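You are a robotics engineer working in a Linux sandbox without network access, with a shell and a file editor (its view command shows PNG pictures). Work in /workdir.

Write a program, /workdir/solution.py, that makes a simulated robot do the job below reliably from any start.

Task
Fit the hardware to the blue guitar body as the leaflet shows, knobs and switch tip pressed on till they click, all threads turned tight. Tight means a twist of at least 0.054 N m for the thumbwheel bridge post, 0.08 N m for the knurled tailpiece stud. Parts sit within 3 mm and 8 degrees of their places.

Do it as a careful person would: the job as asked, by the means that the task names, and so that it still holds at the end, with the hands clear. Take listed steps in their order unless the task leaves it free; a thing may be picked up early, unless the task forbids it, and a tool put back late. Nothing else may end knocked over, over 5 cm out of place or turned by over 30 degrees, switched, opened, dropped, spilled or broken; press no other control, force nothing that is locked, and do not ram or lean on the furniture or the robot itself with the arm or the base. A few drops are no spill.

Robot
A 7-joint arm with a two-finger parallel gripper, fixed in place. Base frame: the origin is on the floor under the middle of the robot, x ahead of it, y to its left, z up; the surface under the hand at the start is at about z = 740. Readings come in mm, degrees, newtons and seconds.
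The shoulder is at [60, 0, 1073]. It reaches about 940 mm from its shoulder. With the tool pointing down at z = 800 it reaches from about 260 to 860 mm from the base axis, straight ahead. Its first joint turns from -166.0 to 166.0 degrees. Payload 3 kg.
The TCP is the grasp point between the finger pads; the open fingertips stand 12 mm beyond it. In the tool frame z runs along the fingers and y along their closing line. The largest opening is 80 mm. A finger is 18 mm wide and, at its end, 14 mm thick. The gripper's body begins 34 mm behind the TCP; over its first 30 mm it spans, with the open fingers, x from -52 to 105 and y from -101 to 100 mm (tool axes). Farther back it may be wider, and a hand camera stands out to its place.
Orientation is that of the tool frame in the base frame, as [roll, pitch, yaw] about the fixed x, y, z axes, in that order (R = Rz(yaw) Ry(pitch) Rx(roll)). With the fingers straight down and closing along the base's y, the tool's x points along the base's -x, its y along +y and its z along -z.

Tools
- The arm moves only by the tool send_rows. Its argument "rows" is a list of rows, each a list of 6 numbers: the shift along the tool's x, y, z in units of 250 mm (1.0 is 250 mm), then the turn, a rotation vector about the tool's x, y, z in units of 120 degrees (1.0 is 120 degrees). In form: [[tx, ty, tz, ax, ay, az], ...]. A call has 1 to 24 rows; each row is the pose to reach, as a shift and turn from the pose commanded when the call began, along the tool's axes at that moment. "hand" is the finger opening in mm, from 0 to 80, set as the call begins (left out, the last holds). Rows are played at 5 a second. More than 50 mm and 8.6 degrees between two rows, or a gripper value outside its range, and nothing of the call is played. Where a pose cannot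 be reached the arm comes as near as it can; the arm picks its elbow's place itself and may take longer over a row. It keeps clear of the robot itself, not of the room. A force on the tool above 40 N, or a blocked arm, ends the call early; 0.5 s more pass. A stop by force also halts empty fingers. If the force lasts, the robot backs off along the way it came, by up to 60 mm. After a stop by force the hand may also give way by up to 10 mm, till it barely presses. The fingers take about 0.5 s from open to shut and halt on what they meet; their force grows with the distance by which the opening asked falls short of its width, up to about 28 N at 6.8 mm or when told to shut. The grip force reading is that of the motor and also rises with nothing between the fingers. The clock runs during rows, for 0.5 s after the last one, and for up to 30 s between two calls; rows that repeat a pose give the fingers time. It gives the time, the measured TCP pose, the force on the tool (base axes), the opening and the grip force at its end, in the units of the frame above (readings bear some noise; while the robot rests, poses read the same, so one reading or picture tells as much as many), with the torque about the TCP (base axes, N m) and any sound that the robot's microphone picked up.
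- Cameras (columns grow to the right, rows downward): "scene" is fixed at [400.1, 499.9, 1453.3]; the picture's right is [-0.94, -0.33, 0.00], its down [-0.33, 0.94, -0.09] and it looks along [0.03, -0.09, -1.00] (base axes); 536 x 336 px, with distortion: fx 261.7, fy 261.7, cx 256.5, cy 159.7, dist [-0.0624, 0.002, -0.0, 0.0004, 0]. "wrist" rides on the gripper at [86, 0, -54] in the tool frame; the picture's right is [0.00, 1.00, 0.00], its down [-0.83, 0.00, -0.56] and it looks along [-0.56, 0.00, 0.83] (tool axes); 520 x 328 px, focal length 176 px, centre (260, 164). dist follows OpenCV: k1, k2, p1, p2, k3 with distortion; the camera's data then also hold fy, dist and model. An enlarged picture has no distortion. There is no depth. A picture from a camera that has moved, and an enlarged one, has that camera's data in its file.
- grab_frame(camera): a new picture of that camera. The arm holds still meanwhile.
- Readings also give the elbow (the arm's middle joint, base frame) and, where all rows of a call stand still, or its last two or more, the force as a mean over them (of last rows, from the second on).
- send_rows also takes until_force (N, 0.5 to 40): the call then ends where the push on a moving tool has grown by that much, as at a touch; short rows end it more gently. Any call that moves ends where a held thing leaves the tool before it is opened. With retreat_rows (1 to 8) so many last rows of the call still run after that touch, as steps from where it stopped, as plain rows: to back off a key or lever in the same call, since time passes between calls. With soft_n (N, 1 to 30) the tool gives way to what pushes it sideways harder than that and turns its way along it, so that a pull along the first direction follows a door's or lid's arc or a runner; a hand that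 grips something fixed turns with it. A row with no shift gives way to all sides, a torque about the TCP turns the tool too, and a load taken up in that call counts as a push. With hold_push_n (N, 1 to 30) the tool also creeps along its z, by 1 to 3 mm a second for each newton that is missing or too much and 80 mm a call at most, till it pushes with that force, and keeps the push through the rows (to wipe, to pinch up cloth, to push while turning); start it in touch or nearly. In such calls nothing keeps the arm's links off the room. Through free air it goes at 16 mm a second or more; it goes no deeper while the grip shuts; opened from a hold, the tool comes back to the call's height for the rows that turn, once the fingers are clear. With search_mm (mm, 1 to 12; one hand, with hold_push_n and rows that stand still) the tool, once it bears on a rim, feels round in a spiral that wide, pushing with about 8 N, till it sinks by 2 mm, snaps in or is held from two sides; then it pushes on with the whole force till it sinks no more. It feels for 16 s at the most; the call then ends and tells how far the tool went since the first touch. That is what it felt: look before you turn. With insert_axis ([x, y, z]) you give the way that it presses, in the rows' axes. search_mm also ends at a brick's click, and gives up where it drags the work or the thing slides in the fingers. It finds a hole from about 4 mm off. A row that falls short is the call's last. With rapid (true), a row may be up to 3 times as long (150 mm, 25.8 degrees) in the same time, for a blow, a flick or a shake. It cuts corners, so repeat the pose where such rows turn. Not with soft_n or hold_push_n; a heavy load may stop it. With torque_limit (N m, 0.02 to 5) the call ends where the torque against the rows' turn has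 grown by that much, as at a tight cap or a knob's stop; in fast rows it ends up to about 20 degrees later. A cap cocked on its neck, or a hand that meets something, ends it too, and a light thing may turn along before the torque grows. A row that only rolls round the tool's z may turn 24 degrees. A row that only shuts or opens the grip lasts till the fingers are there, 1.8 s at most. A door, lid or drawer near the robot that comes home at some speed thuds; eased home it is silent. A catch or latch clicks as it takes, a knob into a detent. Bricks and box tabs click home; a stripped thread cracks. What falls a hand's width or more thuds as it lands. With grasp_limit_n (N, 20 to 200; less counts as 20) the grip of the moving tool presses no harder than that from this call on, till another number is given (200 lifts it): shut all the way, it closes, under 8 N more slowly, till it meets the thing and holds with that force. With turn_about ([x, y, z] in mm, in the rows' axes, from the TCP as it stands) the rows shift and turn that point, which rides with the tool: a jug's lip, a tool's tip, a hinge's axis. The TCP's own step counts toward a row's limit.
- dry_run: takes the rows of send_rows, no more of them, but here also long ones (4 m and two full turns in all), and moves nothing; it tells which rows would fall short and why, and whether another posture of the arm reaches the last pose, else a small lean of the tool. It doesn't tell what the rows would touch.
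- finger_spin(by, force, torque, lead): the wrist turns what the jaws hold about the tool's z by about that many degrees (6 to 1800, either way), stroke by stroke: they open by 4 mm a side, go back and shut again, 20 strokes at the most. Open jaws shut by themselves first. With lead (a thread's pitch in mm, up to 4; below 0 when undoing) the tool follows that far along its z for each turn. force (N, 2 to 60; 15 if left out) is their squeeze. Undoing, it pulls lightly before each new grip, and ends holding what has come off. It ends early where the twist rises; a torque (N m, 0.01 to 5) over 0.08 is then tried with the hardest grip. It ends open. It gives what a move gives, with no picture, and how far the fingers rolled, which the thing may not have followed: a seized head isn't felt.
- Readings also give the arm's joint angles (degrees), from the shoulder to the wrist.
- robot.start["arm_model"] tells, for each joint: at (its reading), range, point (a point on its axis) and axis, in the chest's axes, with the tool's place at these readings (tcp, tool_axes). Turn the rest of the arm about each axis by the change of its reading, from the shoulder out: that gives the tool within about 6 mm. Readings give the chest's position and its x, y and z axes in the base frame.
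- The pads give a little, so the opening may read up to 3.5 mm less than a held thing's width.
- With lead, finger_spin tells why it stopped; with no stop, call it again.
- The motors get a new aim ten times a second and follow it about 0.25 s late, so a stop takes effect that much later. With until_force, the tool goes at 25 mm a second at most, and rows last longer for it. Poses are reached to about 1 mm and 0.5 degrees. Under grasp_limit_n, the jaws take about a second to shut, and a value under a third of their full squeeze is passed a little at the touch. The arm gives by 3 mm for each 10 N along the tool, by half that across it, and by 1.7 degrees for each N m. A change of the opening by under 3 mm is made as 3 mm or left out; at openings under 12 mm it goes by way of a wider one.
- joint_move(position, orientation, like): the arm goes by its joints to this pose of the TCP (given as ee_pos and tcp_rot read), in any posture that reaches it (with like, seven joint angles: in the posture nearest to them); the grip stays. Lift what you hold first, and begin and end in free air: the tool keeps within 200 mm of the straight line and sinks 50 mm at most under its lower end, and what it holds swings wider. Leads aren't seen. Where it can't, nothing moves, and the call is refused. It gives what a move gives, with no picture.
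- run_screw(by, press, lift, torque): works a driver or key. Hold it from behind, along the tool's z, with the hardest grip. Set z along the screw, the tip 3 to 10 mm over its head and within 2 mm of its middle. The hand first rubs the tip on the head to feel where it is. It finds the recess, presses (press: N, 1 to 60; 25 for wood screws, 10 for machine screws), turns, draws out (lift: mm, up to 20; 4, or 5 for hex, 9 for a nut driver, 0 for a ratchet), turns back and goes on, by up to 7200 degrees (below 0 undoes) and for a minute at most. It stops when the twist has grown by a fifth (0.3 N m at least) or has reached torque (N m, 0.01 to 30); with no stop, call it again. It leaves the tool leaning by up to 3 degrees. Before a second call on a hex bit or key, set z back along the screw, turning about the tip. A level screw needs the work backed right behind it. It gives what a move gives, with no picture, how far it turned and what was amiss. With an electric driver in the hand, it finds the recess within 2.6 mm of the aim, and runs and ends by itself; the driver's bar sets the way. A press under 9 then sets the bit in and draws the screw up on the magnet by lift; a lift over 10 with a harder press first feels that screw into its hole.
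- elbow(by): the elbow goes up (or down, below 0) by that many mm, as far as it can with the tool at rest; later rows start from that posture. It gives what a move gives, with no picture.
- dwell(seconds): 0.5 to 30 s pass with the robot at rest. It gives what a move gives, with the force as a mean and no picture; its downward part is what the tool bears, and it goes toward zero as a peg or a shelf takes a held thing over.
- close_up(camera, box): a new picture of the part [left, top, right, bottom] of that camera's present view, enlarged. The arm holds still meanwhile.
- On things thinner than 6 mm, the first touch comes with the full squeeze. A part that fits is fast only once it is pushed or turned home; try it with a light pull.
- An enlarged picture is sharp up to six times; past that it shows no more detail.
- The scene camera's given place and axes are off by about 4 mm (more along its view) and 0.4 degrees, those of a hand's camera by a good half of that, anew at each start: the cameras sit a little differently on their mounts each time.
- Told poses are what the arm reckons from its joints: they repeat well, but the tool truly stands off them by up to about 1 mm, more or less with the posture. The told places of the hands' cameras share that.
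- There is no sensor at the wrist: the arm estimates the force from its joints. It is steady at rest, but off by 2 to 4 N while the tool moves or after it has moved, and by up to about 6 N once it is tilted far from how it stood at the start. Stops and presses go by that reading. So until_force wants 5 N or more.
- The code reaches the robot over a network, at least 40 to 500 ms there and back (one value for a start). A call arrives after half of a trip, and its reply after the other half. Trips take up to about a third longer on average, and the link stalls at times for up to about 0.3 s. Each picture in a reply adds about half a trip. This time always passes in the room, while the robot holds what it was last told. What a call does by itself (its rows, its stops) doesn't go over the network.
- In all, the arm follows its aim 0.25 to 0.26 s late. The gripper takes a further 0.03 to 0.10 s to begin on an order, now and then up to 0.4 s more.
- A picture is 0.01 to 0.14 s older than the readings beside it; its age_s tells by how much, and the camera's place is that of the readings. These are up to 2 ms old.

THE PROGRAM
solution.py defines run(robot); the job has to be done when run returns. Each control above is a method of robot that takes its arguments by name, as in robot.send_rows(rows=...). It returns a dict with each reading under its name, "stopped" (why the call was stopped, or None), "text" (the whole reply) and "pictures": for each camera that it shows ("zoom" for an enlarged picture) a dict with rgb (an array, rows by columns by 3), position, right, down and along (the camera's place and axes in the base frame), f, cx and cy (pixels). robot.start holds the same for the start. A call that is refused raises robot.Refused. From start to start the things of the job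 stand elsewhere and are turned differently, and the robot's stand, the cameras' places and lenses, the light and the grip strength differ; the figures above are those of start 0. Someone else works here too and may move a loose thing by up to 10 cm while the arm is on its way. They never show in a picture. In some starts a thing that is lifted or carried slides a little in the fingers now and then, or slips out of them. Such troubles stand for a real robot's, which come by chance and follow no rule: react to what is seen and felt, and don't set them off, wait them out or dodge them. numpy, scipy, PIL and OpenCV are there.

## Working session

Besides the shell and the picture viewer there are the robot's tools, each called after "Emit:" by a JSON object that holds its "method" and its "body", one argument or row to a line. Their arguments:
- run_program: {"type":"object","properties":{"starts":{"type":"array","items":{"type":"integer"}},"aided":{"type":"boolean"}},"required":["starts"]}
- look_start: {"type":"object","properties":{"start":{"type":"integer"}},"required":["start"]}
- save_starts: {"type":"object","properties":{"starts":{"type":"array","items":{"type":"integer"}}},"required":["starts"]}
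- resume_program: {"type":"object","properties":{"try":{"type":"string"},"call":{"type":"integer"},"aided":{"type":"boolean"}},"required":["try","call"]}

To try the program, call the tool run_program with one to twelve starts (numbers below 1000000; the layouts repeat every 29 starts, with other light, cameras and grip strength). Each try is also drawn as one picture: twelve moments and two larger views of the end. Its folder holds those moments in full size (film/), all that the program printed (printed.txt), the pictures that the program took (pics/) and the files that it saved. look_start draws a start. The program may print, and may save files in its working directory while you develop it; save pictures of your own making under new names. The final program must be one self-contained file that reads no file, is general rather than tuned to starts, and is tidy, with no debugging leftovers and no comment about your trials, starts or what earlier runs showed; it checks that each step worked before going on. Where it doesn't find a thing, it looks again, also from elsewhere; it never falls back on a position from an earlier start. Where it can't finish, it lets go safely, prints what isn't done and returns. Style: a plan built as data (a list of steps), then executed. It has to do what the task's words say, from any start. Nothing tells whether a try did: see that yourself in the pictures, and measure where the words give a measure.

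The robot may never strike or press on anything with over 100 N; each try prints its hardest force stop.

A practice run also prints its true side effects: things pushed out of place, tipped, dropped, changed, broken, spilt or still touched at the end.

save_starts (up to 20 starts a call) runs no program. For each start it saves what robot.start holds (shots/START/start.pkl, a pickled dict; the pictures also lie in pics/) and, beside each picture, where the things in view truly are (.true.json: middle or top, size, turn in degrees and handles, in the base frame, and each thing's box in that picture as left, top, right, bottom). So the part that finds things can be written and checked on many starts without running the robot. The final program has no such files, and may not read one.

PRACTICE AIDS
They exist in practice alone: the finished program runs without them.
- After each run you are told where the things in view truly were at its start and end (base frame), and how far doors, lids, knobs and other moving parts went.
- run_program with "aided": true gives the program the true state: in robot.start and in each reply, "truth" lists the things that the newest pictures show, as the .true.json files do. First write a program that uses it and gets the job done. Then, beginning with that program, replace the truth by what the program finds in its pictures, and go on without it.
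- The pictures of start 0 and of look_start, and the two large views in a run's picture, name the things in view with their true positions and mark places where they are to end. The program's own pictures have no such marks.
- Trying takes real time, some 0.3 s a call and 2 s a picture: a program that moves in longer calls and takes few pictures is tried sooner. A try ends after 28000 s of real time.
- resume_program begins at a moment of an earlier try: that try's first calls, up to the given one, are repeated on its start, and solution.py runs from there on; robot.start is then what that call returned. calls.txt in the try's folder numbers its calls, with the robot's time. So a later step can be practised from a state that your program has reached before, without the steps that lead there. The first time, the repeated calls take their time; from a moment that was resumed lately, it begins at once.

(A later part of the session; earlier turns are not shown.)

```bash
cd /workdir && wc -l src/*.py && cat src/10_geometry.py src/25_kinds.py
```

```text
   236 src/10_geometry.py
   141 src/20_models.py
    96 src/25_kinds.py
   233 src/30_vision.py
   164 src/35_colour.py
   238 src/40_bench.py
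   336 src/50_arm.py
   271 src/60_eyes.py
   224 src/70_grasp.py
   149 src/80_hands.py
   350 src/85_fitting.py
    74 src/90_plan.py
  2512 total
"""Fits the hardware to the blue guitar body.

PLAN, near the end of this file, lists the parts in the leaflet's order, and run() works through it. Each part is
found by fitting a model of it to pictures from the hand camera, gripped (and first stood upright, if it lies badly),
brought to its seat by sight and by touch, and checked there before the next one is begun.
"""

import collections
import contextlib
import functools
import itertools
import time
from dataclasses import dataclass

import cv2
import numpy as np
from scipy import ndimage
from scipy.spatial import ConvexHull, Delaunay
from scipy.spatial.transform import Rotation

# ---------------------------------------------------------------------------
# Geometry: poses are 4 x 4 matrices, lengths are mm, angles are degrees.
# ---------------------------------------------------------------------------

X, Y, Z = np.eye(3)


def pose(at=(0, 0, 0), axes=np.eye(3)):
    matrix = np.eye(4)
    matrix[:3, :3], matrix[:3, 3] = axes, at
    return matrix


def shift(x=0.0, y=0.0, z=0.0):
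    return pose((x, y, z))


def turn(axis, degrees=1.0):
    return pose(axes=Rotation.from_rotvec(np.asarray(axis, float) * degrees, degrees=True).as_matrix())


def inverse(matrix):
    return pose(-matrix[:3, :3].T @ matrix[:3, 3], matrix[:3, :3].T)


def apply(matrix, points):
    return np.asarray(points, float) @ matrix[:3, :3].T + matrix[:3, 3]


def apply_each(matrices, points):
    return points @ matrices[:, :3, :3].transpose(0, 2, 1) + matrices[:, None, :3, 3]


def rotation_vector(matrix):
    return Rotation.from_matrix(matrix[:3, :3]).as_rotvec(degrees=True)


def unit(vectors):
    return vectors / np.maximum(np.linalg.norm(vectors, axis=-1, keepdims=True), 1e-9)


def angle_between(a, b):
    return float(np.degrees(np.arccos(np.clip(unit(a) @ unit(b), -1, 1))))


def heading(vector):
    return float(np.degrees(np.arctan2(vector[1], vector[0])))


def tilt_of(matrix):
    return angle_between(matrix[:3, 2], Z)


def swing(start, end):
    """The shortest turn that takes one direction to another."""
    axis = np.cross(start, end)
    if np.linalg.norm(axis) < 1e-6:
        axis = np.cross(start, X if abs(start[0]) < 0.9 else Y)
    return turn(unit(axis), angle_between(start, end))


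def circle(radius, x=0.0, y=0.0, sides=None, phase=0.0):
    sides = sides or (16 if radius < 4.2 else 32)
    angles = np.radians(phase) + np.arange(sides) * 2 * np.pi / sides
    return np.c_[x + radius * np.cos(angles), y + radius * np.sin(angles)]


def rectangle(width, length, corner=0.0, x=0.0, y=0.0):
    steps = np.linspace(0, 90, 9 if corner > 4 else 5) if corner else [45]
    return np.array([(x + sx * (width / 2 - corner) + corner * np.cos(np.radians(90 * k + a)),
                      y + sy * (length / 2 - corner) + corner * np.sin(np.radians(90 * k + a)))
                     for k, (sx, sy) in enumerate([(1, 1), (-1, 1), (-1, -1), (1, -1)]) for a in steps])


def level(outline, z):
    return np.c_[outline, np.full(len(outline), float(z))]


def slab(outline, bottom, top):
    return np.vstack([level(outline, bottom), level(outline, top)])


def box(centre, *reach):
    """The corners of a box that reaches so far along each axis."""
    return centre + np.array(list(itertools.product(*[(-r, r) for r in reach])), float)


def lattice(reach, step):
    """Offsets out to the given reach along each axis."""
    axes = [np.arange(-np.floor(r / step), np.floor(r / step) + 1) * step for r in reach]
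    return np.stack(np.meshgrid(*axes, indexing="ij"), -1).reshape(-1, 3)


def lathe(*profile, x=0.0, y=0.0):
    """A convex body of revolution from (radius, height) pairs."""
    sides = len(circle(max(radius for radius, _ in profile)))
    return np.vstack([level(circle(radius, x, y, sides), z) for radius, z in profile])


class Solid:
    """A convex piece of one material."""

    def __init__(self, points, material=None):
        self.points, self.material = np.asarray(points, float), material
        self.hull = ConvexHull(self.points)
        self.planes = np.unique(np.round(self.hull.equations, 6), axis=0)
        self.centre = (self.points.min(0) + self.points.max(0)) / 2
        self.radius = np.linalg.norm(self.points - self.centre, axis=1).max()

    def depth_of(self, points):
        """How far each point lies inside (negative: outside)."""
        return -(points @ self.planes[:, :3].T + self.planes[:, 3]).max(1)

    def hides(self, points, eye, slack=0.15):
        """Which points the piece covers when seen from the eye."""
        rays = eye - points
        near = np.linalg.norm(np.cross(unit(rays), self.centre - points), axis=1) < self.radius
        height = points[near] @ self.planes[:, :3].T + self.planes[:, 3] + slack
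        rate = rays[near] @ self.planes[:, :3].T
        crossing = -height / np.where(np.abs(rate) < 1e-9, 1e-9, rate)
        enter = np.where(rate <= -1e-9, crossing, 0).max(1, initial=0)
        leave = np.where(rate > -1e-9, crossing, 1).min(1, initial=1)
        near[near] = enter < leave
        return near


class Shape:
    """Convex solids and flat markings, sampled along their edges and over their faces."""

    def __init__(self, solids, markings=(), spacing=1.37):
        self.solids = [Solid(*solid) for solid in solids]
        self.markings = markings
        segments = [segment for solid in self.solids for segment in self._edges(solid)]
        for outline, normal, _ in markings:
            segments += [(a, b, normal, normal, True) for a, b in zip(outline, np.roll(outline, 1, 0))]
        samples = []
        for a, b, first, second, sharp in segments:
            length = np.linalg.norm(b - a)
            count = int(np.ceil(length / spacing))
            samples += [(*(a + (b - a) * (k + 0.5) / count), *((b - a) / length), *first, *second,
                         sharp, length / count) for k in range(count)]
        samples = np.array(samples)
        at, first, second = samples[:, :3], samples[:, 6:9], samples[:, 9:12]
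        outward, across = 0.1 * unit(first + second), 0.1 * unit(first - second)
        buried = self.contains(at + outward + 2 * across) & self.contains(at + outward - 2 * across)
        seam = ~self.contains(at + outward) & (self.contains(at + across) | self.contains(at - across))
        samples = samples[~buried & ~seam]
        self.at, self.tangent = samples[:, :3], samples[:, 3:6]
        self.first, self.second = samples[:, 6:9], samples[:, 9:12]
        self.sharp, self.length = samples[:, 12] > 0, samples[:, 13]
        self.corners = np.vstack([solid.points for solid in self.solids] + [m[0] for m in markings])
        self.centre = (self.corners.min(0) + self.corners.max(0)) / 2
        self.radius = np.linalg.norm(self.corners - self.centre, axis=1).max()

    @staticmethod
    def _edges(solid):
        hull, edges = solid.hull, {}
        for face, (corners, neighbours) in enumerate(zip(hull.simplices, hull.neighbors)):
            for k, other in enumerate(neighbours):
                first, second = hull.equations[face, :3], hull.equations[other, :3]
                if face < other and first @ second < 0.9999:
                    a, b = sorted(np.delete(corners, k))
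                    if np.linalg.norm(solid.points[a] - solid.points[b]) > 1e-3:
                        edges[a, b] = (solid.points[a], solid.points[b], first, second, first @ second < 0.85)
        return [edges[key] for key in sorted(edges)]

    def contains(self, points):
        inside = np.zeros(len(points), bool)
        for solid in self.solids:
            inside |= solid.depth_of(points) > 0.005
        return inside

    def hides(self, points, eye):
        hidden = np.zeros(len(points), bool)
        for solid in self.solids:
            hidden |= solid.hides(points, eye)
        return hidden

    def visible_edges(self, eye):
        """Indices of the edge samples that show from an eye point in the shape's frame."""
        rays = eye - self.at
        first, second = (rays * self.first).sum(1) > 0, (rays * self.second).sum(1) > 0
        chosen = np.flatnonzero((first != second) | (self.sharp & first))
        return chosen[~self.hides(self.at[chosen], eye)]


@dataclass(eq=False)
class Thing:
    """A shape at a place."""

    shape: Shape
    place: np.ndarray
    name: str = ""

    @property
    def centre(self):
        return apply(self.place, self.shape.centre)

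    @property
    def corners(self):
        return apply(self.place, self.shape.corners)

    def moved(self, motion):
        return Thing(self.shape, motion @ self.place, self.name)

    def overlaps(self, other):
        """Whether the two could not both be where they are."""
        small, big = sorted((self, other), key=lambda thing: thing.shape.radius)
        points = apply(inverse(big.place) @ small.place, small.shape.at)
        return np.linalg.norm(small.centre - big.centre) < 8 or big.shape.contains(points).mean() > 0.2

    def hides(self, points, eye):
        if not (np.linalg.norm(np.cross(unit(eye - points), self.centre - points), axis=1) < self.shape.radius).any():
            return np.zeros(len(points), bool)
        back = inverse(self.place)
        return self.shape.hides(apply(back, points), apply(back, eye))


def leanings(*tilts):
    """Attitudes of a round part: for each tilt, a group with that tilt in all directions."""
    return [[turn(Z, yaw) @ turn(Y, tilt)
             for yaw in np.linspace(0, 360, int(14 * np.sin(np.radians(tilt))) + 1, endpoint=False)] for tilt in tilts]


def headings(*rolls, first=0):
    """Attitudes of a long part: for each roll about its long axis, a group at all yaws."""
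    return [[turn(Z, first + yaw) @ turn(Y, roll) for yaw in range(0, 360 if roll % 180 else 180, 6)] for roll in rolls]


ROUND = leanings(0, 25, 49, 70, 90, 120, 150, 180)


@dataclass(eq=False)
class Hold:
    """A way to grip a part: a point of it that lies between the pads, so far beyond the TCP.

    The spins are the ways round that the hand may stand. A final hold also suits the part's seat.
    """

    at: tuple
    width: float
    depth: float
    spins: tuple = tuple(range(0, 360, 15))
    cost: float = 0.0
    final: bool = True


def crosswise(height, width, depth, offsets, steady=40):
    """Holds across a long part, at and beside its middle. Those within the steady distance are final."""
    return [Hold((0, y, height), width, depth, (90, 270), abs(y) / 20, abs(y) <= steady)
            for y in sorted({0, *offsets, *np.negative(offsets)})]


HUMBUCKER_HOLDS = [*crosswise(24, 37.5, 7.5, (9, 18)),
                   Hold((0, 0, 24), 69.5, 7.5, (0, 180), cost=1), Hold((0, 0, 13), 69.5, 3, (0, 180), cost=2)]
RING_HOLDS = [*crosswise(4, 49, 9.8, (12, 24, 34)),
              *[Hold((x, 0, 4), 4.5, 9.8, (90, 270), cost=1) for x in (-22.25, 22.25)],
              *[Hold((0, y, 4), 9.3, 9.8, (0, 180), cost=1) for y in (-40.85, 40.85)]]
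KNOB_HOLDS = [Hold((0, 0, 7), 24.8, 7.5), Hold((0, 0, 10), 24.8, 7.5, cost=0.5)]
STUD_HOLDS = [Hold((0, 0, 20.4), 14.8, 3.6), Hold((0, 0, 20.4), 14.8, 7.5, cost=0.3),
              Hold((0, 0, 15), 14.8, 3.6, cost=0.6)]
POST_HOLDS = [Hold((0, 0, 18), 4, 7.5), Hold((0, 0, 20.5), 4, 7.5, cost=0.5), Hold((0, 0, 20.5), 4, 9, cost=0.9),
              Hold((0, 0, 10), 16.7, 6.5, cost=1.5)]


@dataclass(eq=False)
class Kind:
    """A sort of part: how it looks, how it may lie, how it is held and at which tilts it can be let go."""

    name: str
    count: int
    shape: Shape
    attitudes: list
    holds: list
    rests: tuple = (0,)

    @property
    def round(self):
        return self.attitudes is ROUND

    @property
    def yaws(self):
        """The ways round in which it fits."""
        return range(0, 360, 15) if self.round else (0,) if self.name == "tailpiece" else (0, 180)

    def area(self):
        """About how many square mm it covers."""
        spots = lattice((55, 55, 0), 1.0)
        return float(self.shape.hides(spots - 9 * Z, np.array([3000, 0, 9000])).sum())

    def length(self):
        """About how many mm of its edges show."""
        return self.shape.length[self.shape.visible_edges(np.array([60, 0, 150]))].sum()


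KINDS = {kind.name: kind for kind in [
    Kind("cream humbucker", 1, humbucker("cream"), headings(0, 20, 180, 90), HUMBUCKER_HOLDS, (0, 30, 90, 112)),
    Kind("black humbucker", 1, humbucker("black"), headings(0, 20, 180, 90), HUMBUCKER_HOLDS, (0, 30, 90, 112)),
    Kind("ring", 2, pickup_ring(), headings(0), RING_HOLDS),
    Kind("tailpiece", 1, tailpiece(), headings(0, 180) + headings(0, 180, 270, 90, first=180),
         crosswise(5, 17.7, 9.5, (5, 10, 20), 5)),
    Kind("bridge", 1, bridge(), headings(0, 30, 180, 90), crosswise(6.5, 14, 9.5, (10, 20, 29), 10)),
    Kind("washer", 1, switch_washer(), ROUND, [Hold((0, 0, 0.8), 33.8, 9.7)]),
    Kind("gold knob", 2, knob("amber"), ROUND, KNOB_HOLDS, (0, 22, 90, 180)),
    Kind("black knob", 2, knob("black"), ROUND, KNOB_HOLDS, (0, 22, 90, 180)),
    Kind("stud", 2, tailpiece_stud(), ROUND, STUD_HOLDS, (0, 90, 120, 180)),
    Kind("post", 2, bridge_post(), ROUND, POST_HOLDS, (49, 62, 120)),
    Kind("tip", 1, switch_tip(), ROUND, [Hold((0, 0, 9), 10, 6), Hold((0, 0, 12), 10, 7.5, cost=0.5)], (0, 90)),
]}
BATCHES = [list(group) for _, group in itertools.groupby(KINDS.values(), lambda kind: (kind.round, kind.area > 400))]
```

```bash
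cd /workdir && cat src/70_grasp.py
```

```text
# ---------------------------------------------------------------------------
# Choosing a grip, and a place to let go.
# ---------------------------------------------------------------------------

# From roomy to cramped: the play between each finger and the part, the margin to other things, and the cost.
ROOMINESS = ((7, 6, 0), (7, 4, 0.4), (4.5, 4, 0.9), (4.5, 2, 1.6), (2.5, 2, 2.6), (2.5, 1, 3.8))
PITCHES, ROLLS = np.arange(-180, 180, 7.5), (0, 10, -10, 20, -20, 30, -30)
APPROACH = 45
PAD_REACH = np.array([6.5, np.inf, 10.8])


def release_opening(width):
    return min(max(width + 6, 12), 80)


def gripped(hold, spin, pitch, roll=0.0):
    """The tool's pose in the frame of a part that it holds."""
    return shift(*hold.at) @ upright(spin, pitch) @ turn(X, roll) @ shift(z=-hold.depth)


@dataclass(eq=False)
class Station:
    """Where a held part is to be let go, with the arm's posture there."""

    place: np.ndarray
    joints: np.ndarray
    cost: float


@dataclass(eq=False)
class Grasp:
    """Where the fingers close on a part, and where they put it down if this grip does not suit its seat."""

    tool: np.ndarray
    held: Thing
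    width: float
    opening: float
    away: np.ndarray
    grounded: bool
    cost: float
    joints: np.ndarray = None
    parking: Station = None


class Planner:
    """Plans round everything on the bench but the given things. With whim, it also tries second-best ways."""

    def __init__(self, arm, bench, without=(), whim=0.0):
        self.arm, self.bench, self.relief = arm, bench, bench.relief(without)
        self.whim, self.chance = whim, np.random.default_rng(int(arm.reading["t"]))

    def candidates(self, kind, place, to_seat):
        """Grips on a part with what they are for (a tilt to put it down at, or None for its seat), cheapest first."""
        found = []
        for hold in kind.holds:
            angles = np.array(list(itertools.product(hold.spins, PITCHES, ROLLS)))
            spin, pitch, roll = angles.T
            axes = place[:3, :3] @ Rotation.from_euler("xyz", np.c_[180 + roll, -pitch, spin], degrees=True).as_matrix()
            side, down = np.degrees(np.arcsin(np.clip(-axes[:, 2, 1:], -1, 1))).T
            side, lean = np.abs(side), 90 - down
            cost = hold.cost + np.abs(roll) / 8 + lean / 45 + side / 15 + self.whim * self.chance.random(len(angles))
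            suits_seat = (-16 < pitch) & (pitch < 53) & to_seat & hold.final
            purposes = [(None, 0.06 * np.abs(pitch) + 0.5 * (pitch != 0), suits_seat)]
            for tilt in {sign * rest for rest in kind.rests for sign in (1, -1)} - {-180}:
                over = (pitch - tilt + 180) % 360 - 180
                effort = 4 + abs(tilt) / 18 + np.abs(over) / 90 + np.maximum(over - 45, -over - 30).clip(0) / 12
                turnable = (spin % 180 == 0) | kind.round | (tilt == 0)
                purposes.append((tilt, effort, (-46 < over) & (over < 76) & turnable))
            for tilt, effort, allowed in purposes:
                found += [(cost[k] + effort[k], hold, tuple(angles[k]), tilt)
                          for k in np.flatnonzero(allowed & (lean < 76) & (side < 35))]
        return sorted(found, key=lambda candidate: candidate[0])

    def grasp(self, part, seats=()):
        """The best grip on a part, or None. Without seats, the part is only to be put out of the way."""
        kind, place = KINDS[part.name], part.place
        if kind.round:
            place = pose(place[:3, 3]) @ turn(Z, heading(place[:3, 2])) @ turn(Y, tilt_of(place))
        afloat = self.relief.gap(apply(place, kind.shape.at))
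        afloat = afloat if abs(afloat) < 2.5 else 0.0
        ground = np.clip(afloat / 2, -0.7, 0.7)
        place = shift(z=ground - afloat) @ place

        @functools.cache
        def closing(hold, angles):
            return self.closing(Thing(kind.shape, place, kind.name), hold, *angles, ground)

        @functools.cache
        def posture(grasp):
            return self.posture(grasp.tool, grasp.away)

        @functools.cache
        def ending(hold, spin, pitch, lift, tilt):
            held = Thing(kind.shape, inverse(gripped(hold, spin, pitch) @ shift(lift[0], 0, lift[1])), kind.name)
            if tilt is None:
                return self.seating(held, hold.width, seats, 3.8)
            return self.parking(held, hold.width, tilt, part.centre, on_guitar=bool(len(seats)))

        best, lowest, deadline = None, np.inf, time.process_time() + 25
        for cost, hold, angles, tilt in self.candidates(kind, place, bool(len(seats))):
            if cost > lowest - 0.3 or time.process_time() > deadline - 20 * (best is not None):
                break
            grasp = closing(hold, angles)
            if grasp is None or cost + grasp.cost > lowest:
                continue
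            joints = posture(grasp)
            if joints is None:
                continue
            lift = tuple(np.round((0, hold.depth) - apply(grasp.held.place, hold.at)[::2]))
            station = ending(hold, 0 if kind.round else angles[0], angles[1], lift, tilt)
            total = cost + grasp.cost + self.effort(joints) + (station.cost if station else np.inf)
            if total < lowest:
                best, lowest = grasp, total
                best.joints, best.parking = joints, None if tilt is None else station
        return best

    def closing(self, part, hold, spin, pitch, roll, ground):
        """The grasp for one way of gripping a part, drawn back as far as its surroundings ask, or None."""
        tool = part.place @ gripped(hold, spin, pitch, roll)
        up = unit(tool[2, :3] * (1, 0, 1))
        away = tool[:3, :3] @ up
        path = np.array([pose(distance * away) @ tool for distance in (0, 8, 20, APPROACH)])
        contact = hold.depth * Z
        most = min((PAD_REACH + np.sign(up) * contact)[::2] / np.maximum(np.abs(up[::2]), 1e-6))
        most -= hold.width / 2 * abs(np.sin(np.radians(roll)))
        hand = (self.relief.gap(apply_each(path, HAND_POINTS), 5).min() - ground) / away[2]
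        if hand + most < 3:
            return None
        options = []
        for play, margin, cost in ROOMINESS:
            opening = min(max(hold.width + 2 * play, 12), 80)
            gap = min(self.relief.gap(apply_each(path, finger_points(opening)), margin).min(),
                      self.relief.gap(apply(tool, finger_points(hold.width))))
            need = max((1.4 + ground - gap) / away[2], 3 - hand, min(most, 0))
            lift = min(need, most)
            cost += 0.3 * abs(need) + 2 * (need - lift) + max(12 - hand - lift, 0) / 6
            if need < most + 2.2:
                options.append((cost, opening, lift, need - lift))
        for cost, opening, lift, short in sorted(options):
            grip = gripped(hold, 0 if KINDS[part.name].round else spin, pitch) @ pose(lift * up)
            held = Thing(part.shape, inverse(grip), part.name)
            points = apply(inverse(tool) @ part.place, part.shape.at) - lift * up
            if not in_fingers_way(apply(held.place, part.shape.at), opening, hold.width) and not any(
                    in_fingers_way(points - distance * up, opening, opening - 2) for distance in (0, 5, 10, 20)):
                return Grasp(pose(lift * away) @ tool, held, hold.width, opening, away, short > 0.8, cost)
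        return None

    def posture(self, tool, away=Z):
        """A posture for a tool pose from which the arm can also draw back, or None."""
        joints = self.arm.posture(tool, self.relief, at_a_pinch=True)
        usable = joints is not None and self.arm.kinematics.solve(pose(APPROACH * away) @ tool, joints) is not None
        return joints if usable else None

    def effort(self, joints):
        kinematics = self.arm.kinematics
        room = np.minimum(joints - kinematics.low, kinematics.high - joints).min()
        contortion = abs(joints[2]) / 40 + max(abs(joints[4]) - 30, 0) / 60
        return abs(joints[6] - self.arm.joints[6]) / 600 + max(15 - room, 0) / 20 + contortion

    def roomy(self, held, width, places, costs, margin, slack):
        """Those of the places, the cheap ones first, at which the hand has room to let go of a part."""
        order = np.argsort(costs + self.whim * self.chance.random(len(costs)))
        for chunk in np.array_split(order, len(order) // 300 + 1):
            tools = places[chunk] @ inverse(held.place)
            for points in (HAND_POINTS[::15], HAND_POINTS):
                hand = self.relief.gap(apply_each(tools, points), 5)
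                chunk, tools, hand = (values[hand > 4 - slack] for values in (chunk, tools, hand))
            points = apply_each(tools, finger_points(release_opening(width)))
            tips, round_about = self.relief.gap(points, margin), self.relief.gap(points, 5)
            short = np.maximum(0.5 - tips, 4 - hand).clip(0)
            hemmed_in = (tips.clip(max=1) - round_about).clip(0, 2)
            totals = costs[chunk] + short / 2 + (12 - hand).clip(0) / 6 + hemmed_in / 4
            yield from [(places[chunk[k]], totals[k]) for k in np.argsort(totals) if short[k] <= slack][:24]

    def stations(self, held, places, tries):
        """Those of the first few places (with their costs) that the arm can bring a held part to."""
        for place, cost in itertools.islice(places, tries):
            joints = self.posture(place @ inverse(held.place))
            if joints is not None:
                yield Station(place, joints, cost + self.effort(joints))

    def seating(self, held, width, seats, slack, wrist=None):
        """The best way round for a held part on its seat, or None; wrist is a wish for the last joint's angle."""
        places = self.roomy(held, width, np.array(seats), np.zeros(len(seats)), 1, slack + self.whim)
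        return min(self.stations(held, places, 24), default=None,
                   key=lambda station: station.cost + (0 if wrist is None else abs(station.joints[6] - wrist) / 120))

    @functools.lru_cache(maxsize=1)
    def spots(self, radius):
        """Free, level spots for a part: on the mat and on the bare top of the guitar, and how crowded each is."""
        bench, relief = self.bench, self.relief
        half = bench.mat.shape.corners.max(0)
        spots = apply(bench.mat.place, lattice((half[0] - 45, half[1] - 45, 0), 10.0))
        spots[:, 2] = relief.under(spots)
        x, y, z = apply(inverse(bench.guitar), spots).T
        bare = (np.abs(z) < 0.5) & ((np.abs(y) > 55 + radius) | (x < -115 - radius))
        rim = relief.under(spots[:, None] + level(circle(radius + 3, sides=12), 0)).min(1)
        free = np.maximum(relief.under(spots, radius + 8) - spots[:, 2], spots[:, 2] - rim) < 0.5
        spots = spots[free & (bare | (spots[:, 2] < TABLE + 10))]
        return spots, (relief.under(spots, radius + 35) - spots[:, 2]).clip(0, 15) / 15

    def parking(self, held, width, tilt, near, on_guitar=True):
        """A place to put a held part down at a tilt, from which it can be taken up in a better grip, or None."""
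        shape = held.shape
        lying = turn(Y, tilt) @ turn(Z, -heading(held.place[1, :3]) - 90) @ pose(-shape.centre)
        lying = shift(z=-apply(lying, shape.corners)[:, 2].min()) @ lying
        spots, crowding = self.spots(int(shape.radius))
        raised = spots[:, 2] > TABLE + 20
        costs = (crowding + np.linalg.norm(spots - near, axis=1) / 600
                 + (np.abs(np.linalg.norm(spots[:, :2], axis=1) - 580) - 120).clip(0) / 100)
        chosen = [*np.flatnonzero(~raised)[np.argsort(costs[~raised])[:600:4]], *np.flatnonzero(raised & on_guitar)]
        attitudes = np.array([turn(Z, yaw) @ lying for yaw in range(0, 360, 15)])
        places = np.array([pose(spot) for spot in spots[chosen]])[:, None] @ attitudes
        places = self.roomy(held, width, places.reshape(-1, 4, 4), costs[chosen].repeat(len(attitudes)), 4, 2)

        def handy(place):
            axis = place[:3, 2] if tilt % 180 else place[:3, :3] @ held.place[0, :3]
            again = pose(apply(place, shape.centre)) @ upright(heading(axis), -30 if tilt else 0) @ shift(z=-6)
            return self.relief.gap(apply(again, HAND_POINTS), 8) > 4 and self.posture(again) is not None

        stations = self.stations(held, (option for option in itertools.islice(places, 200) if handy(option[0])), 40)
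        return min(itertools.islice(stations, 8), default=None, key=lambda station: station.cost)
```

```bash
cd /workdir && cat src/80_hands.py
```

```text
# ---------------------------------------------------------------------------
# Taking parts up and putting them down.
# ---------------------------------------------------------------------------

class Hands:
    """Finds loose parts, takes them up and puts them down."""

    def __init__(self, robot):
        self.arm, self.bench = Arm(robot), Bench()
        self.eyes = Eyes(self.arm, self.bench)
        self.held_width, self.whim = 0.0, 0.0
        self.tried, self.last_seen = collections.Counter(), {}

    def planner(self, *without):
        return Planner(self.arm, self.bench, without, self.whim)

    def find(self, kind, near):
        """Picks out a loose part of a kind, and measures how it lies. One at the given point comes first."""
        bench = self.bench
        for _ in range(4):
            if bench.missing(kind) > 0 and (kind.name in self.last_seen or not self.loose(kind)):
                self.eyes.seek(kind, self.last_seen.pop(kind.name, None))
            if not self.loose(kind):
                break
            part = min(self.loose(kind), key=lambda part: (
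                np.linalg.norm((part.centre - near)[:2]) > 10, self.tried[part] // 3, tilt_of(part.place)))
            self.tried[part] += 1
            if self.eyes.inspect(part):
                return part
            self.lose(part)
        raise Trouble(f"no {kind.name} can be found")

    def loose(self, kind):
        return [part for part in self.bench.loose if part.name == kind.name]

    def lose(self, part):
        print(f"The {part.name} is not where it was.")
        self.bench.remove(part)
        self.last_seen[part.name] = part.centre

    def lying_on(self, part):
        """A loose part that would be lifted along with this one, or None."""
        points = apply(part.place, part.shape.at)
        for other in self.neighbours(part, 0):
            covered = (Relief([other], TABLE).under(points) > points[:, 2] + 3).mean()
            if covered > 0.02 and other.centre[2] > part.centre[2]:
                return other
        return None

    def neighbours(self, part, apart):
        """The loose parts that may come within a distance of this one, the nearest first."""
        def distance(other):
            return np.linalg.norm(other.centre - part.centre) - other.shape.radius - part.shape.radius
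        others = (other for other in self.bench.loose if other is not part)
        return sorted((other for other in others if distance(other) < apart), key=distance)

    def make_room(self, part, seats):
        """Puts one of a part's neighbours elsewhere: one that lies on it, or one that is in the hand's way."""
        over = self.lying_on(part)
        others = [over] if over else sorted(
            self.neighbours(part, 100), key=lambda other: self.planner(part, other).grasp(part, seats) is None)
        for other in others:
            if not self.eyes.inspect(other):
                return self.lose(other)
            grasp = None if self.lying_on(other) else self.planner(other).grasp(other)
            if grasp:
                self.pick(other, grasp)
                return self.park(grasp.parking)
        raise Trouble(f"there is no way to grip the {part.name}")

    def pick(self, part, grasp):
        arm, planned = self.arm, part.place
        note("pick", part.name, round(tilt_of(part.place)), "w", grasp.width, grasp.opening, "cost", round(grasp.cost, 1), "tool", grasp.tool[2, :3].round(2), "held", grasp.held.place[:3, 2].round(2), grasp.held.place[:3, 3].round(1), "park", grasp.parking and round(tilt_of(grasp.parking.place)))
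        arm.travel(pose(APPROACH * grasp.away) @ grasp.tool, grasp.joints, self.bench.airspace())
        arm.grip(grasp.opening)
        if not self.eyes.glance(part):
            raise Trouble(f"the {part.name} does not show under the fingers")
        tool = part.place @ inverse(planned) @ grasp.tool
        arm.slide(pose(32 * grasp.away) @ tool, 15)
        for force in (6, 8):
            if not arm.feel(pose(-2 * grasp.grounded * grasp.away) @ tool, 2.5, force) or arm.off(tool) < 2.5:
                break
        else:
            raise Trouble(f"the fingers met something on their way to the {part.name}")
        offset = (inverse(arm.tool) @ tool)[:3, 3] * (1, 0, 1)
        self.close_on(part, pose(offset) @ grasp.held.place, grasp.width)
        if arm.feel(shift(z=30) @ arm.tool, 4, 14):
            self.release()
            raise Trouble(f"the {part.name} is stuck")

    def close_on(self, part, place, width):
        """Shuts the fingers on a part that is at a place in the tool's frame."""
        self.arm.grip(0)
        if not max(width - 4, 1) < self.arm.width < width + 2.5:
            raise Trouble(f"the fingers did not get a proper hold of the {part.name}")
        self.bench.remove(part)
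        self.arm.held, self.held_width = Thing(part.shape, place, part.name), width

    def park(self, station):
        """Puts the held part down."""
        arm = self.arm
        arm.travel(shift(z=25) @ station.place @ inverse(arm.held.place), station.joints, self.bench.airspace())
        self.eyes.check_grip()
        tool = station.place @ inverse(arm.held.place)
        arm.slide(shift(z=8) @ tool, 10)
        arm.feel(shift(z=-5) @ tool, 1.5)
        self.release()

    def let_go(self):
        """Opens the fingers, and gives the part that they held."""
        part, self.arm.held = self.arm.load, None
        self.bench.loose.append(part)
        self.arm.grip(release_opening(self.held_width))
        return part

    def release(self):
        part = self.let_go()
        self.rise()
        return part

    def rise(self, height=40):
        return self.arm.feel(shift(z=height) @ self.arm.tool, 5, 12)

    def come_clear(self, on_the_spot=False):
        """Gets the hand empty and up, from wherever a step was broken off."""
        arm = self.arm
        if not arm.held:
            arm.grip(arm.width + 6)
        stuck = arm.tool[2, 3] < TABLE + 130 and self.rise()
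        if arm.held and not stuck:
            station = None if on_the_spot else self.resting_place()
            if station:
                return self.park(station)
            arm.feel(shift(z=TABLE - arm.tool[2, 3]) @ arm.tool, 3)
        if arm.held:
            self.release()

    def resting_place(self):
        """A place near by where the held part can be put down without turning it far, or None."""
        arm, planner = self.arm, self.planner()
        pitch = np.degrees(np.arctan2(arm.held.place[0, 2], -arm.held.place[2, 2]))
        tilts = {sign * rest for rest in KINDS[arm.held.name].rests for sign in (1, -1)}
        for tilt in sorted(tilts, key=lambda tilt: abs((pitch - tilt + 170) % 360 - 180))[:3]:
            station = planner.parking(arm.held, self.held_width, tilt, arm.tool[:3, 3])
            if station:
                return station
        return None
```

```bash
cd /workdir && cat src/85_fitting.py src/90_plan.py
```

```text
# ---------------------------------------------------------------------------
# Fitting parts to the guitar.
# ---------------------------------------------------------------------------

@dataclass
class Thread:
    """A part's thread, and how the fingers turn it. Heights are the TCP's over the guitar's top."""

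    pitch: float
    tight: float
    running: Hold
    running_height: float
    knurl: float
    knurl_height: float


@dataclass(eq=False)
class Step:
    """A part's way to its seat. The heights are those of its underside as it meets the seat and when it is home."""

    part: str
    seat: tuple
    method: str
    meets: float
    home: float
    thread: Thread = None
    around: str = None


STROKE, STROKE_START = 280, -190


class Fitter(Hands):
    """Carries out the steps of the plan. A step names its method: lay, screw, hook or press."""

    def __init__(self, robot):
        super().__init__(robot)
        self.seated, self.done = {}, set()

    def carry_out(self, step):
        """Fits one part, and checks that it sits as it should."""
        self.arm.clicked = False
        part = getattr(self, step.method)(step, self.seated.get(step) or self.fetch(step))
        if not self.verify(step, part):
            raise Trouble(f"the {step.part} does not sit as it should")
        self.count_in(step, part)
        self.done.add(step)

    def count_in(self, step, part):
        """Notes that a part is on its seat and moves with the guitar."""
        self.bench.remove(part)
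        self.bench.fitted.append(part)
        self.seated[step] = part

    def check_again(self, step):
        """Looks at a fitted part again, and counts it as loose if it has come off its seat."""
        part = self.seated[step]
        if not self.verify(step, part):
            self.done.remove(step)
            self.bench.remove(self.seated.pop(step))
            self.bench.loose.append(part)

    def seats(self, step, height):
        """The part's places at a height over its seat, for all the ways round in which it fits (guitar's frame)."""
        place = shift(*step.seat, height)
        for part in self.bench.fitted:
            if part.name == step.around:
                inner = inverse(self.bench.guitar) @ part.place
                place = shift(*inner[:2, 3], height) @ turn(Z, heading(inner[:3, 0]))
        return np.array([place @ turn(Z, yaw) for yaw in KINDS[step.part].yaws])

    def loose_seats(self, step):
        """The places at which the grip that brought a part has to be able to let go of it (base frame)."""
        return self.bench.guitar @ self.seats(step, step.meets - 3.5 if step.thread else step.home)

    def error(self, step, part):
        """How far a part is beside its seat, over it, and turned from it."""
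        place, seats = inverse(self.bench.guitar) @ part.place, self.seats(step, step.home)
        angle = tilt_of(place) if KINDS[step.part].round else min(
            np.linalg.norm(rotation_vector(inverse(seat) @ place)) for seat in seats)
        return np.linalg.norm(place[:2, 3] - step.seat), place[2, 3] - step.home, angle

    def sits(self, step, part):
        beside, over, angle = self.error(step, part)
        return beside < 2.5 and -2.2 < over < 2.8 and angle < 6

    def verify(self, step, part):
        """Looks at a part on its seat, from further sides if need be, and tells whether it sits well."""
        place = inverse(self.bench.guitar) @ part.place
        seat = max(self.seats(step, step.home), key=lambda seat: seat[:3, 0] @ place[:3, 0])
        for turned in (0, 90, 120):
            part.place = self.bench.guitar @ seat
            if self.eyes.confirm(part, turned) and self.sits(step, part):
                part.place = shift(z=-self.error(step, part)[1]) @ part.place
                return True
        return False

    def fetch(self, step):
        """Takes a part in a grip that suits its seat. Gives it instead if it already stands on that seat."""
        kind = KINDS[step.part]
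        for _ in range(8):
            part, seats = self.find(kind, apply(self.bench.guitar, (*step.seat, 0))), self.loose_seats(step)
            beside, _, angle = self.error(step, part)
            if beside < 2.5 and angle < 10 and step.method in ("screw", "press") or self.sits(step, part):
                return part
            grasp = None if self.lying_on(part) else self.planner(part).grasp(part, seats)
            if grasp is None:
                self.make_room(part, seats)
                continue
            self.pick(part, grasp)
            if grasp.parking is None:
                return None
            self.park(grasp.parking)
        raise Trouble(f"the {step.part} could not be got into a good grip")

    def over(self, seat, height):
        """The tool pose that has the held part at a height over a seat."""
        return self.bench.guitar @ shift(z=height - seat[2, 3]) @ seat @ inverse(self.arm.held.place)

    @property
    def height(self):
        return (inverse(self.bench.guitar) @ self.arm.load.place)[2, 3]

    def present(self, step):
        """Holds the part over its seat, measures the two, and gives the seat turned as the part will sit."""
        arm, bench = self.arm, self.bench
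        wrist = STROKE_START if step.thread and tilt_of(arm.held.place) > 176 else None
        station = self.planner().seating(arm.held, self.held_width, self.loose_seats(step), 6.5, wrist)
        if station is None:
            raise Trouble(f"the hand has no room at the seat of the {step.part}")
        seat, relief, views = inverse(bench.guitar) @ station.place, bench.airspace(), []
        reach = np.ptp(arm.held.shape.corners, axis=0)[:2] / 2 + 28
        marks, high = apply(bench.guitar, box((*step.seat, 8), *reach, 8)), self.over(seat, max(40, step.meets + 25))
        for offset in ((0, 60, 0), (0, 60, 30), (60, 0, 10), (-60, 0, 10), (0, 0, 60)):
            aside = pose(apply(turn(Z, heading(high[:3, 1])), np.multiply(offset, (1, -1, 1)))) @ high
            joints = arm.kinematics.solve(aside, station.joints)
            if joints is not None and np.abs(joints - station.joints).max() < 30 and arm.clear(relief, joints, 5):
                arm.travel(aside, joints, relief)
                views.append(arm.picture(marks))
                arm.slide(high, 20)
                break
        else:
            arm.travel(high, station.joints, relief)
        arm.slide(self.over(seat, step.meets + 14), 15)
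        self.eyes.check_grip()
        self.eyes.register([*views, arm.picture(marks)], seat[:3, 3], step.around)
        return seat

    def lower(self, seat, meets, depth, forces=(6, 9)):
        """Lowers the held part onto a seat till it bears."""
        self.arm.feel(self.over(seat, meets + 4), 4, 9)
        for force in forces:
            if not self.arm.feel(self.over(seat, depth - 4), 1.5, force) or self.height < depth + 1.5:
                break
        note("lowered", (inverse(self.bench.guitar @ seat) @ self.arm.load.place)[:2, 3].round(1), round(self.height, 1))

    def feel_round(self):
        """Lets the held part search for its hole."""
        down = [float(value) for value in -self.arm.tool[2, :3]]
        self.arm.call("send_rows", rows=[[0.0] * 6] * 4, hold_push_n=9, search_mm=3.5, insert_axis=down)
        note("searched", round(self.height, 1))

    def lay(self, step, part):
        """Lays a part into or over its seat."""
        if part:
            return part
        for attempt in range(3):
            seat = self.present(step)
            self.lower(seat, step.meets, step.home)
            if attempt and self.height > step.home + 4:
                self.feel_round()
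            if self.height < step.home + 4:
                return self.release()
            self.rise(30)
        raise Trouble(f"the {step.part} does not go onto its seat")

    def hook(self, step, part):
        """Sets a part down behind its studs, takes it up just a little, and slides it onto them."""
        if part:
            return part
        arm = self.arm
        for _ in range(2):
            seat = self.present(step)
            behind = shift(-20, 0, -seat[2, 3]) @ seat
            arm.slide(self.over(behind, step.meets + 10), 10)
            self.lower(behind, 2, 0)
            part = self.let_go()
            x, y, _ = (inverse(self.bench.guitar) @ part.place)[:3, 3]
            self.close_on(part, inverse(arm.tool) @ self.bench.guitar @ shift(x, y), self.held_width)
            for lift in (3.0, 3.6, 2.4, 4.2):
                arm.slide(self.over(behind, lift), 3)
                target = self.over(shift(0.5) @ seat, lift)
                for force in (6, 8):
                    if not arm.feel(target, 1.5, force) or arm.off(target) < 2:
                        return self.release()
                note("hook short", arm.off(target))
            arm.slide(self.over(behind, lift), 4)
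            self.rise(30)
        raise Trouble(f"the {step.part} does not slide onto its studs")

    def press(self, step, part):
        """Puts a part on its shaft and presses it on till it clicks."""
        arm = self.arm
        for _ in range(3 * (part is None)):
            seat = self.present(step)
            self.lower(seat, step.meets, step.home, (6, 11))
            if self.height > step.meets - 3:
                self.feel_round()
            if self.height < step.meets - 3:
                if not arm.clicked:
                    arm.feel(shift(z=step.home - self.height - 9) @ arm.tool, 1, 22)
                note("pressed", round(self.height, 1), arm.clicked)
                part = self.release()
                break
            self.rise(30)
        if part is None:
            raise Trouble(f"the {step.part} does not go onto its shaft")
        if not arm.clicked:
            self.press_from_above(step, part)
        if arm.clicked:
            self.count_in(step, part)
        return part

    def press_from_above(self, step, part):
        arm, top = self.arm, part.shape.corners[:, 2].max() + 12
        self.come_over(step, step.meets + top + 5, 0)
        for force in (24, 32):
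            if not arm.clicked:
                lowest = self.bench.guitar[2, 3] + step.home + top - 14
                arm.feel(shift(z=lowest - arm.tool[2, 3]) @ arm.tool, 1.2, force)
                note("top pressed", round(arm.tool[2, 3] - self.bench.guitar[2, 3] - top, 1), arm.clicked)
                self.rise(8)
        self.rise()

    def come_over(self, step, height, opening, yaws=range(0, 360, 15), wrist=None):
        """Brings the empty, upright tool to a height over a seat, and gives its pose in the guitar's frame."""
        arm, relief, options = self.arm, self.bench.airspace(), []
        for yaw in yaws:
            tool = shift(*step.seat, height) @ upright(yaw)
            joints = arm.posture(self.bench.guitar @ tool, relief, at_a_pinch=True)
            if joints is not None:
                options.append((abs(joints[6] - (arm.joints[6] if wrist is None else wrist)), tool, joints))
        if not options:
            raise Unreachable(f"the arm cannot get over the {step.part}")
        _, tool, joints = min(options, key=lambda option: option[0])
        arm.travel(self.bench.guitar @ tool, joints, relief)
        arm.grip(opening)
        return tool

    def reach_down(self, step, height, opening, **wishes):
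        """Lowers the open fingers round a part on its seat, and gives the tool's pose there."""
        tool = self.bench.guitar @ shift(z=-28) @ self.come_over(step, height + 28, opening, **wishes)
        for force in (7, 9):
            if not self.arm.feel(tool, 2.5, force) or self.arm.off(tool) < 2.5:
                return tool
        raise Trouble(f"the fingers met something on their way to the {step.part}")

    def screw(self, step, part):
        """Starts a threaded part in its bushing, runs it down and turns it tight."""
        if step not in self.seated:
            part = self.start_thread(step, part)
            self.count_in(step, part)
        for _ in range(3):
            self.run_down(step, max(self.error(step, part)[1], 0) + 1.7)
            part.place = self.bench.guitar @ shift(*step.seat, step.home)
            if self.tighten(step, part):
                return part
        raise Trouble(f"the {step.part} does not come tight")

    def start_thread(self, step, part):
        """Turns a part into its bushing till the thread holds it. A slanting grip is changed for an upright one."""
        arm, hold = self.arm, step.thread.running
        for attempt in range(4):
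            if part is None:
                self.lower(self.present(step), step.meets, step.meets - 4.5, (6, 7))
                if attempt:
                    self.feel_round()
                if (angle_between(arm.tool[:3, 2], -Z) > 4 or abs(arm.joints[6] - STROKE_START) > 25
                        or self.held_width != hold.width):
                    part = self.release()
            if part:
                bottom = np.clip(self.error(step, part)[1] + step.home, step.home, step.meets)
                height = max(bottom + hold.at[2] + hold.depth, step.thread.running_height)
                self.reach_down(step, height, hold.width + 12, wrist=STROKE_START)
                self.close_on(part, inverse(arm.tool) @ self.bench.guitar @ shift(*step.seat, bottom), hold.width)
            if self.thread_takes():
                return self.release()
            part = None
            self.rise(30)
        raise Trouble(f"the thread of the {step.part} does not take")

    def thread_takes(self):
        """Turns the held part under a light push, and tries it with a light pull."""
        arm = self.arm
        arm.call("send_rows", rows=[[0.0] * 6] * 6, hold_push_n=4.5)
        for _ in range(2):
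            arm.roll(STROKE / 2, 0)
        before = arm.tool[2, 3]
        arm.call("send_rows", rows=[[0.0, 0.0, -step / 250, 0.0, 0.0, 0.0] for step in (2.0, 4.0)])
        rise = arm.tool[2, 3] - before
        note("pull", round(rise, 1), arm.reading["contact_force"])
        arm.call("send_rows", rows=[[0.0, 0.0, 3.0 / 250, 0.0, 0.0, 0.0]])
        return rise < 1.3

    def run_down(self, step, travel):
        """Spins a started part down by so many mm, or till the fingers slip on it."""
        arm, thread = self.arm, step.thread
        opening = max(thread.running.width + 8, 12)
        tool = self.reach_down(step, thread.running_height, opening, wrist=STROKE_START)
        for stroke in range(int(np.ceil(travel / (thread.pitch * STROKE / 360)))):
            if stroke:
                arm.roll(-STROKE, opening, 22)
            if arm.off(tool) > 0.7:
                arm.slide(tool)
            arm.roll(STROKE, 0, 15)
            note("stroke", apply(inverse(self.bench.guitar), arm.tool[:3, 3]).round(1), arm.reading["contact_force"], arm.width)
            if abs(arm.width - thread.running.width) > 3:
                raise Trouble(f"the fingers missed the {step.part}")
        arm.grip(opening)
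        self.rise(25)

    def roomiest(self, step, part, height, opening):
        """The yaws at which the open fingers have the most room to roll 20 degrees each way round a seated part."""
        relief, yaws = self.bench.relief([part]), np.arange(0, 360, 5)
        tools = np.array([self.bench.guitar @ shift(*step.seat, height) @ upright(yaw) for yaw in yaws])
        points = apply_each(tools, finger_points(opening))
        crowding = ndimage.maximum_filter1d(sum(relief.gap(points, margin) < 0 for margin in range(6)), 9, mode="wrap")
        return yaws[crowding == crowding.min()]

    def tighten(self, step, part):
        """Turns a part by its knurl till the fingers slip, and tells whether the twist has reached its measure."""
        arm, thread = self.arm, step.thread
        opening = thread.knurl + 6
        yaws = self.roomiest(step, part, thread.knurl_height, opening) + 20
        tool = self.reach_down(step, thread.knurl_height, opening, yaws=yaws, wrist=-65)
        for _ in range(2):
            arm.roll(40, 0)
            if abs(arm.width - thread.knurl) > 3:
                raise Trouble(f"the fingers missed the {step.part}")
            arm.roll(-40, opening)
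        arm.roll(10, opening)
        stopped = arm.call("finger_spin", by=20, force=60, torque=1.15 * thread.tight, lead=thread.pitch)["stopped"]
        note("twist", stopped, arm.reading.get("fingers rolled"))
        arm.slide(tool, 5, hand=opening)
        arm.roll(40, 0)
        arm.grip(opening)
        self.rise(30)
        return "twist" in str(stopped)


# ---------------------------------------------------------------------------
# The plan, in the leaflet's order.
# ---------------------------------------------------------------------------

STUD_THREAD = Thread(pitch=1.25, tight=0.08, running=STUD_HOLDS[0], running_height=18.5, knurl=14.8, knurl_height=15.5)
POST_THREAD = Thread(pitch=0.8, tight=0.054, running=POST_HOLDS[0], running_height=23.3, knurl=16.7, knurl_height=13.8)

PLAN = [
    Step("black humbucker", BRIDGE_CAVITY, "lay", meets=0, home=-18),
    Step("cream humbucker", NECK_CAVITY, "lay", meets=0, home=-18),
    Step("ring", BRIDGE_CAVITY, "lay", meets=9.5, home=0, around="black humbucker"),
    Step("ring", NECK_CAVITY, "lay", meets=9.5, home=0, around="cream humbucker"),
    *[Step("stud", seat, "screw", meets=0, home=-8.7, thread=STUD_THREAD) for seat in STUD_BUSHINGS],
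    *[Step("post", seat, "screw", meets=0, home=-7, thread=POST_THREAD) for seat in POST_BUSHINGS],
    Step("bridge", (-48.5, 0), "lay", meets=17, home=5),
    Step("tailpiece", (-95.5, 0), "hook", meets=15, home=1.6),
    *[Step("gold knob", seat, "press", meets=12, home=1.7) for seat in VOLUME_SHAFTS],
    *[Step("black knob", seat, "press", meets=12, home=1.7) for seat in TONE_SHAFTS],
    Step("washer", SWITCH, "lay", meets=18, home=0),
    Step("tip", SWITCH, "press", meets=18, home=9.5),
]
EASILY_SHIFTED = "ring", "bridge", "tailpiece"
ATTEMPTS = 7
MISHAPS = Trouble, ArithmeticError, LookupError, ValueError, cv2.error


def recover(fitter, trouble, attempt):
    """Frees the hand after a mishap and, if mishaps go on, looks at everything afresh."""
    for effort in range(4):
        print(f"Trouble: {trouble}.")
        if isinstance(trouble, Dropped):
            fitter.lose(trouble.part)
        try:
            fitter.come_clear(on_the_spot=effort > 1)
            return fitter.eyes.start_afresh() if attempt in (2, 4) else fitter.eyes.measure_guitar()
        except MISHAPS as further:
            trouble = further


def achieve(fitter, step):
    """Carries out a step, trying again after mishaps, and tells whether it is done."""
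    for attempt in range(ATTEMPTS):
        fitter.whim = 0.7 * attempt
        try:
            fitter.carry_out(step)
            return True
        except MISHAPS as trouble:
            recover(fitter, trouble, attempt)
    return False


def recheck(fitter, step):
    """Fits a part again if later work has shifted it."""
    with contextlib.suppress(*MISHAPS):
        fitter.check_again(step)
    return step in fitter.done or achieve(fitter, step)


def run(robot):
    fitter = Fitter(robot)
    try:
        fitter.eyes.get_bearings()
        if all(achieve(fitter, step) for step in PLAN):
            all(recheck(fitter, step) for step in PLAN if step.part in EASILY_SHIFTED)
    except MISHAPS as trouble:
        print(f"Trouble: {trouble}.")
    with contextlib.suppress(*MISHAPS):
        if fitter.arm.held:
            fitter.come_clear(on_the_spot=True)
        fitter.rise(80)
    undone = [step.part for step in PLAN if step not in fitter.done]
    print(f"Not done: {', '.join(undone)}." if undone else "All the hardware is fitted.")
```

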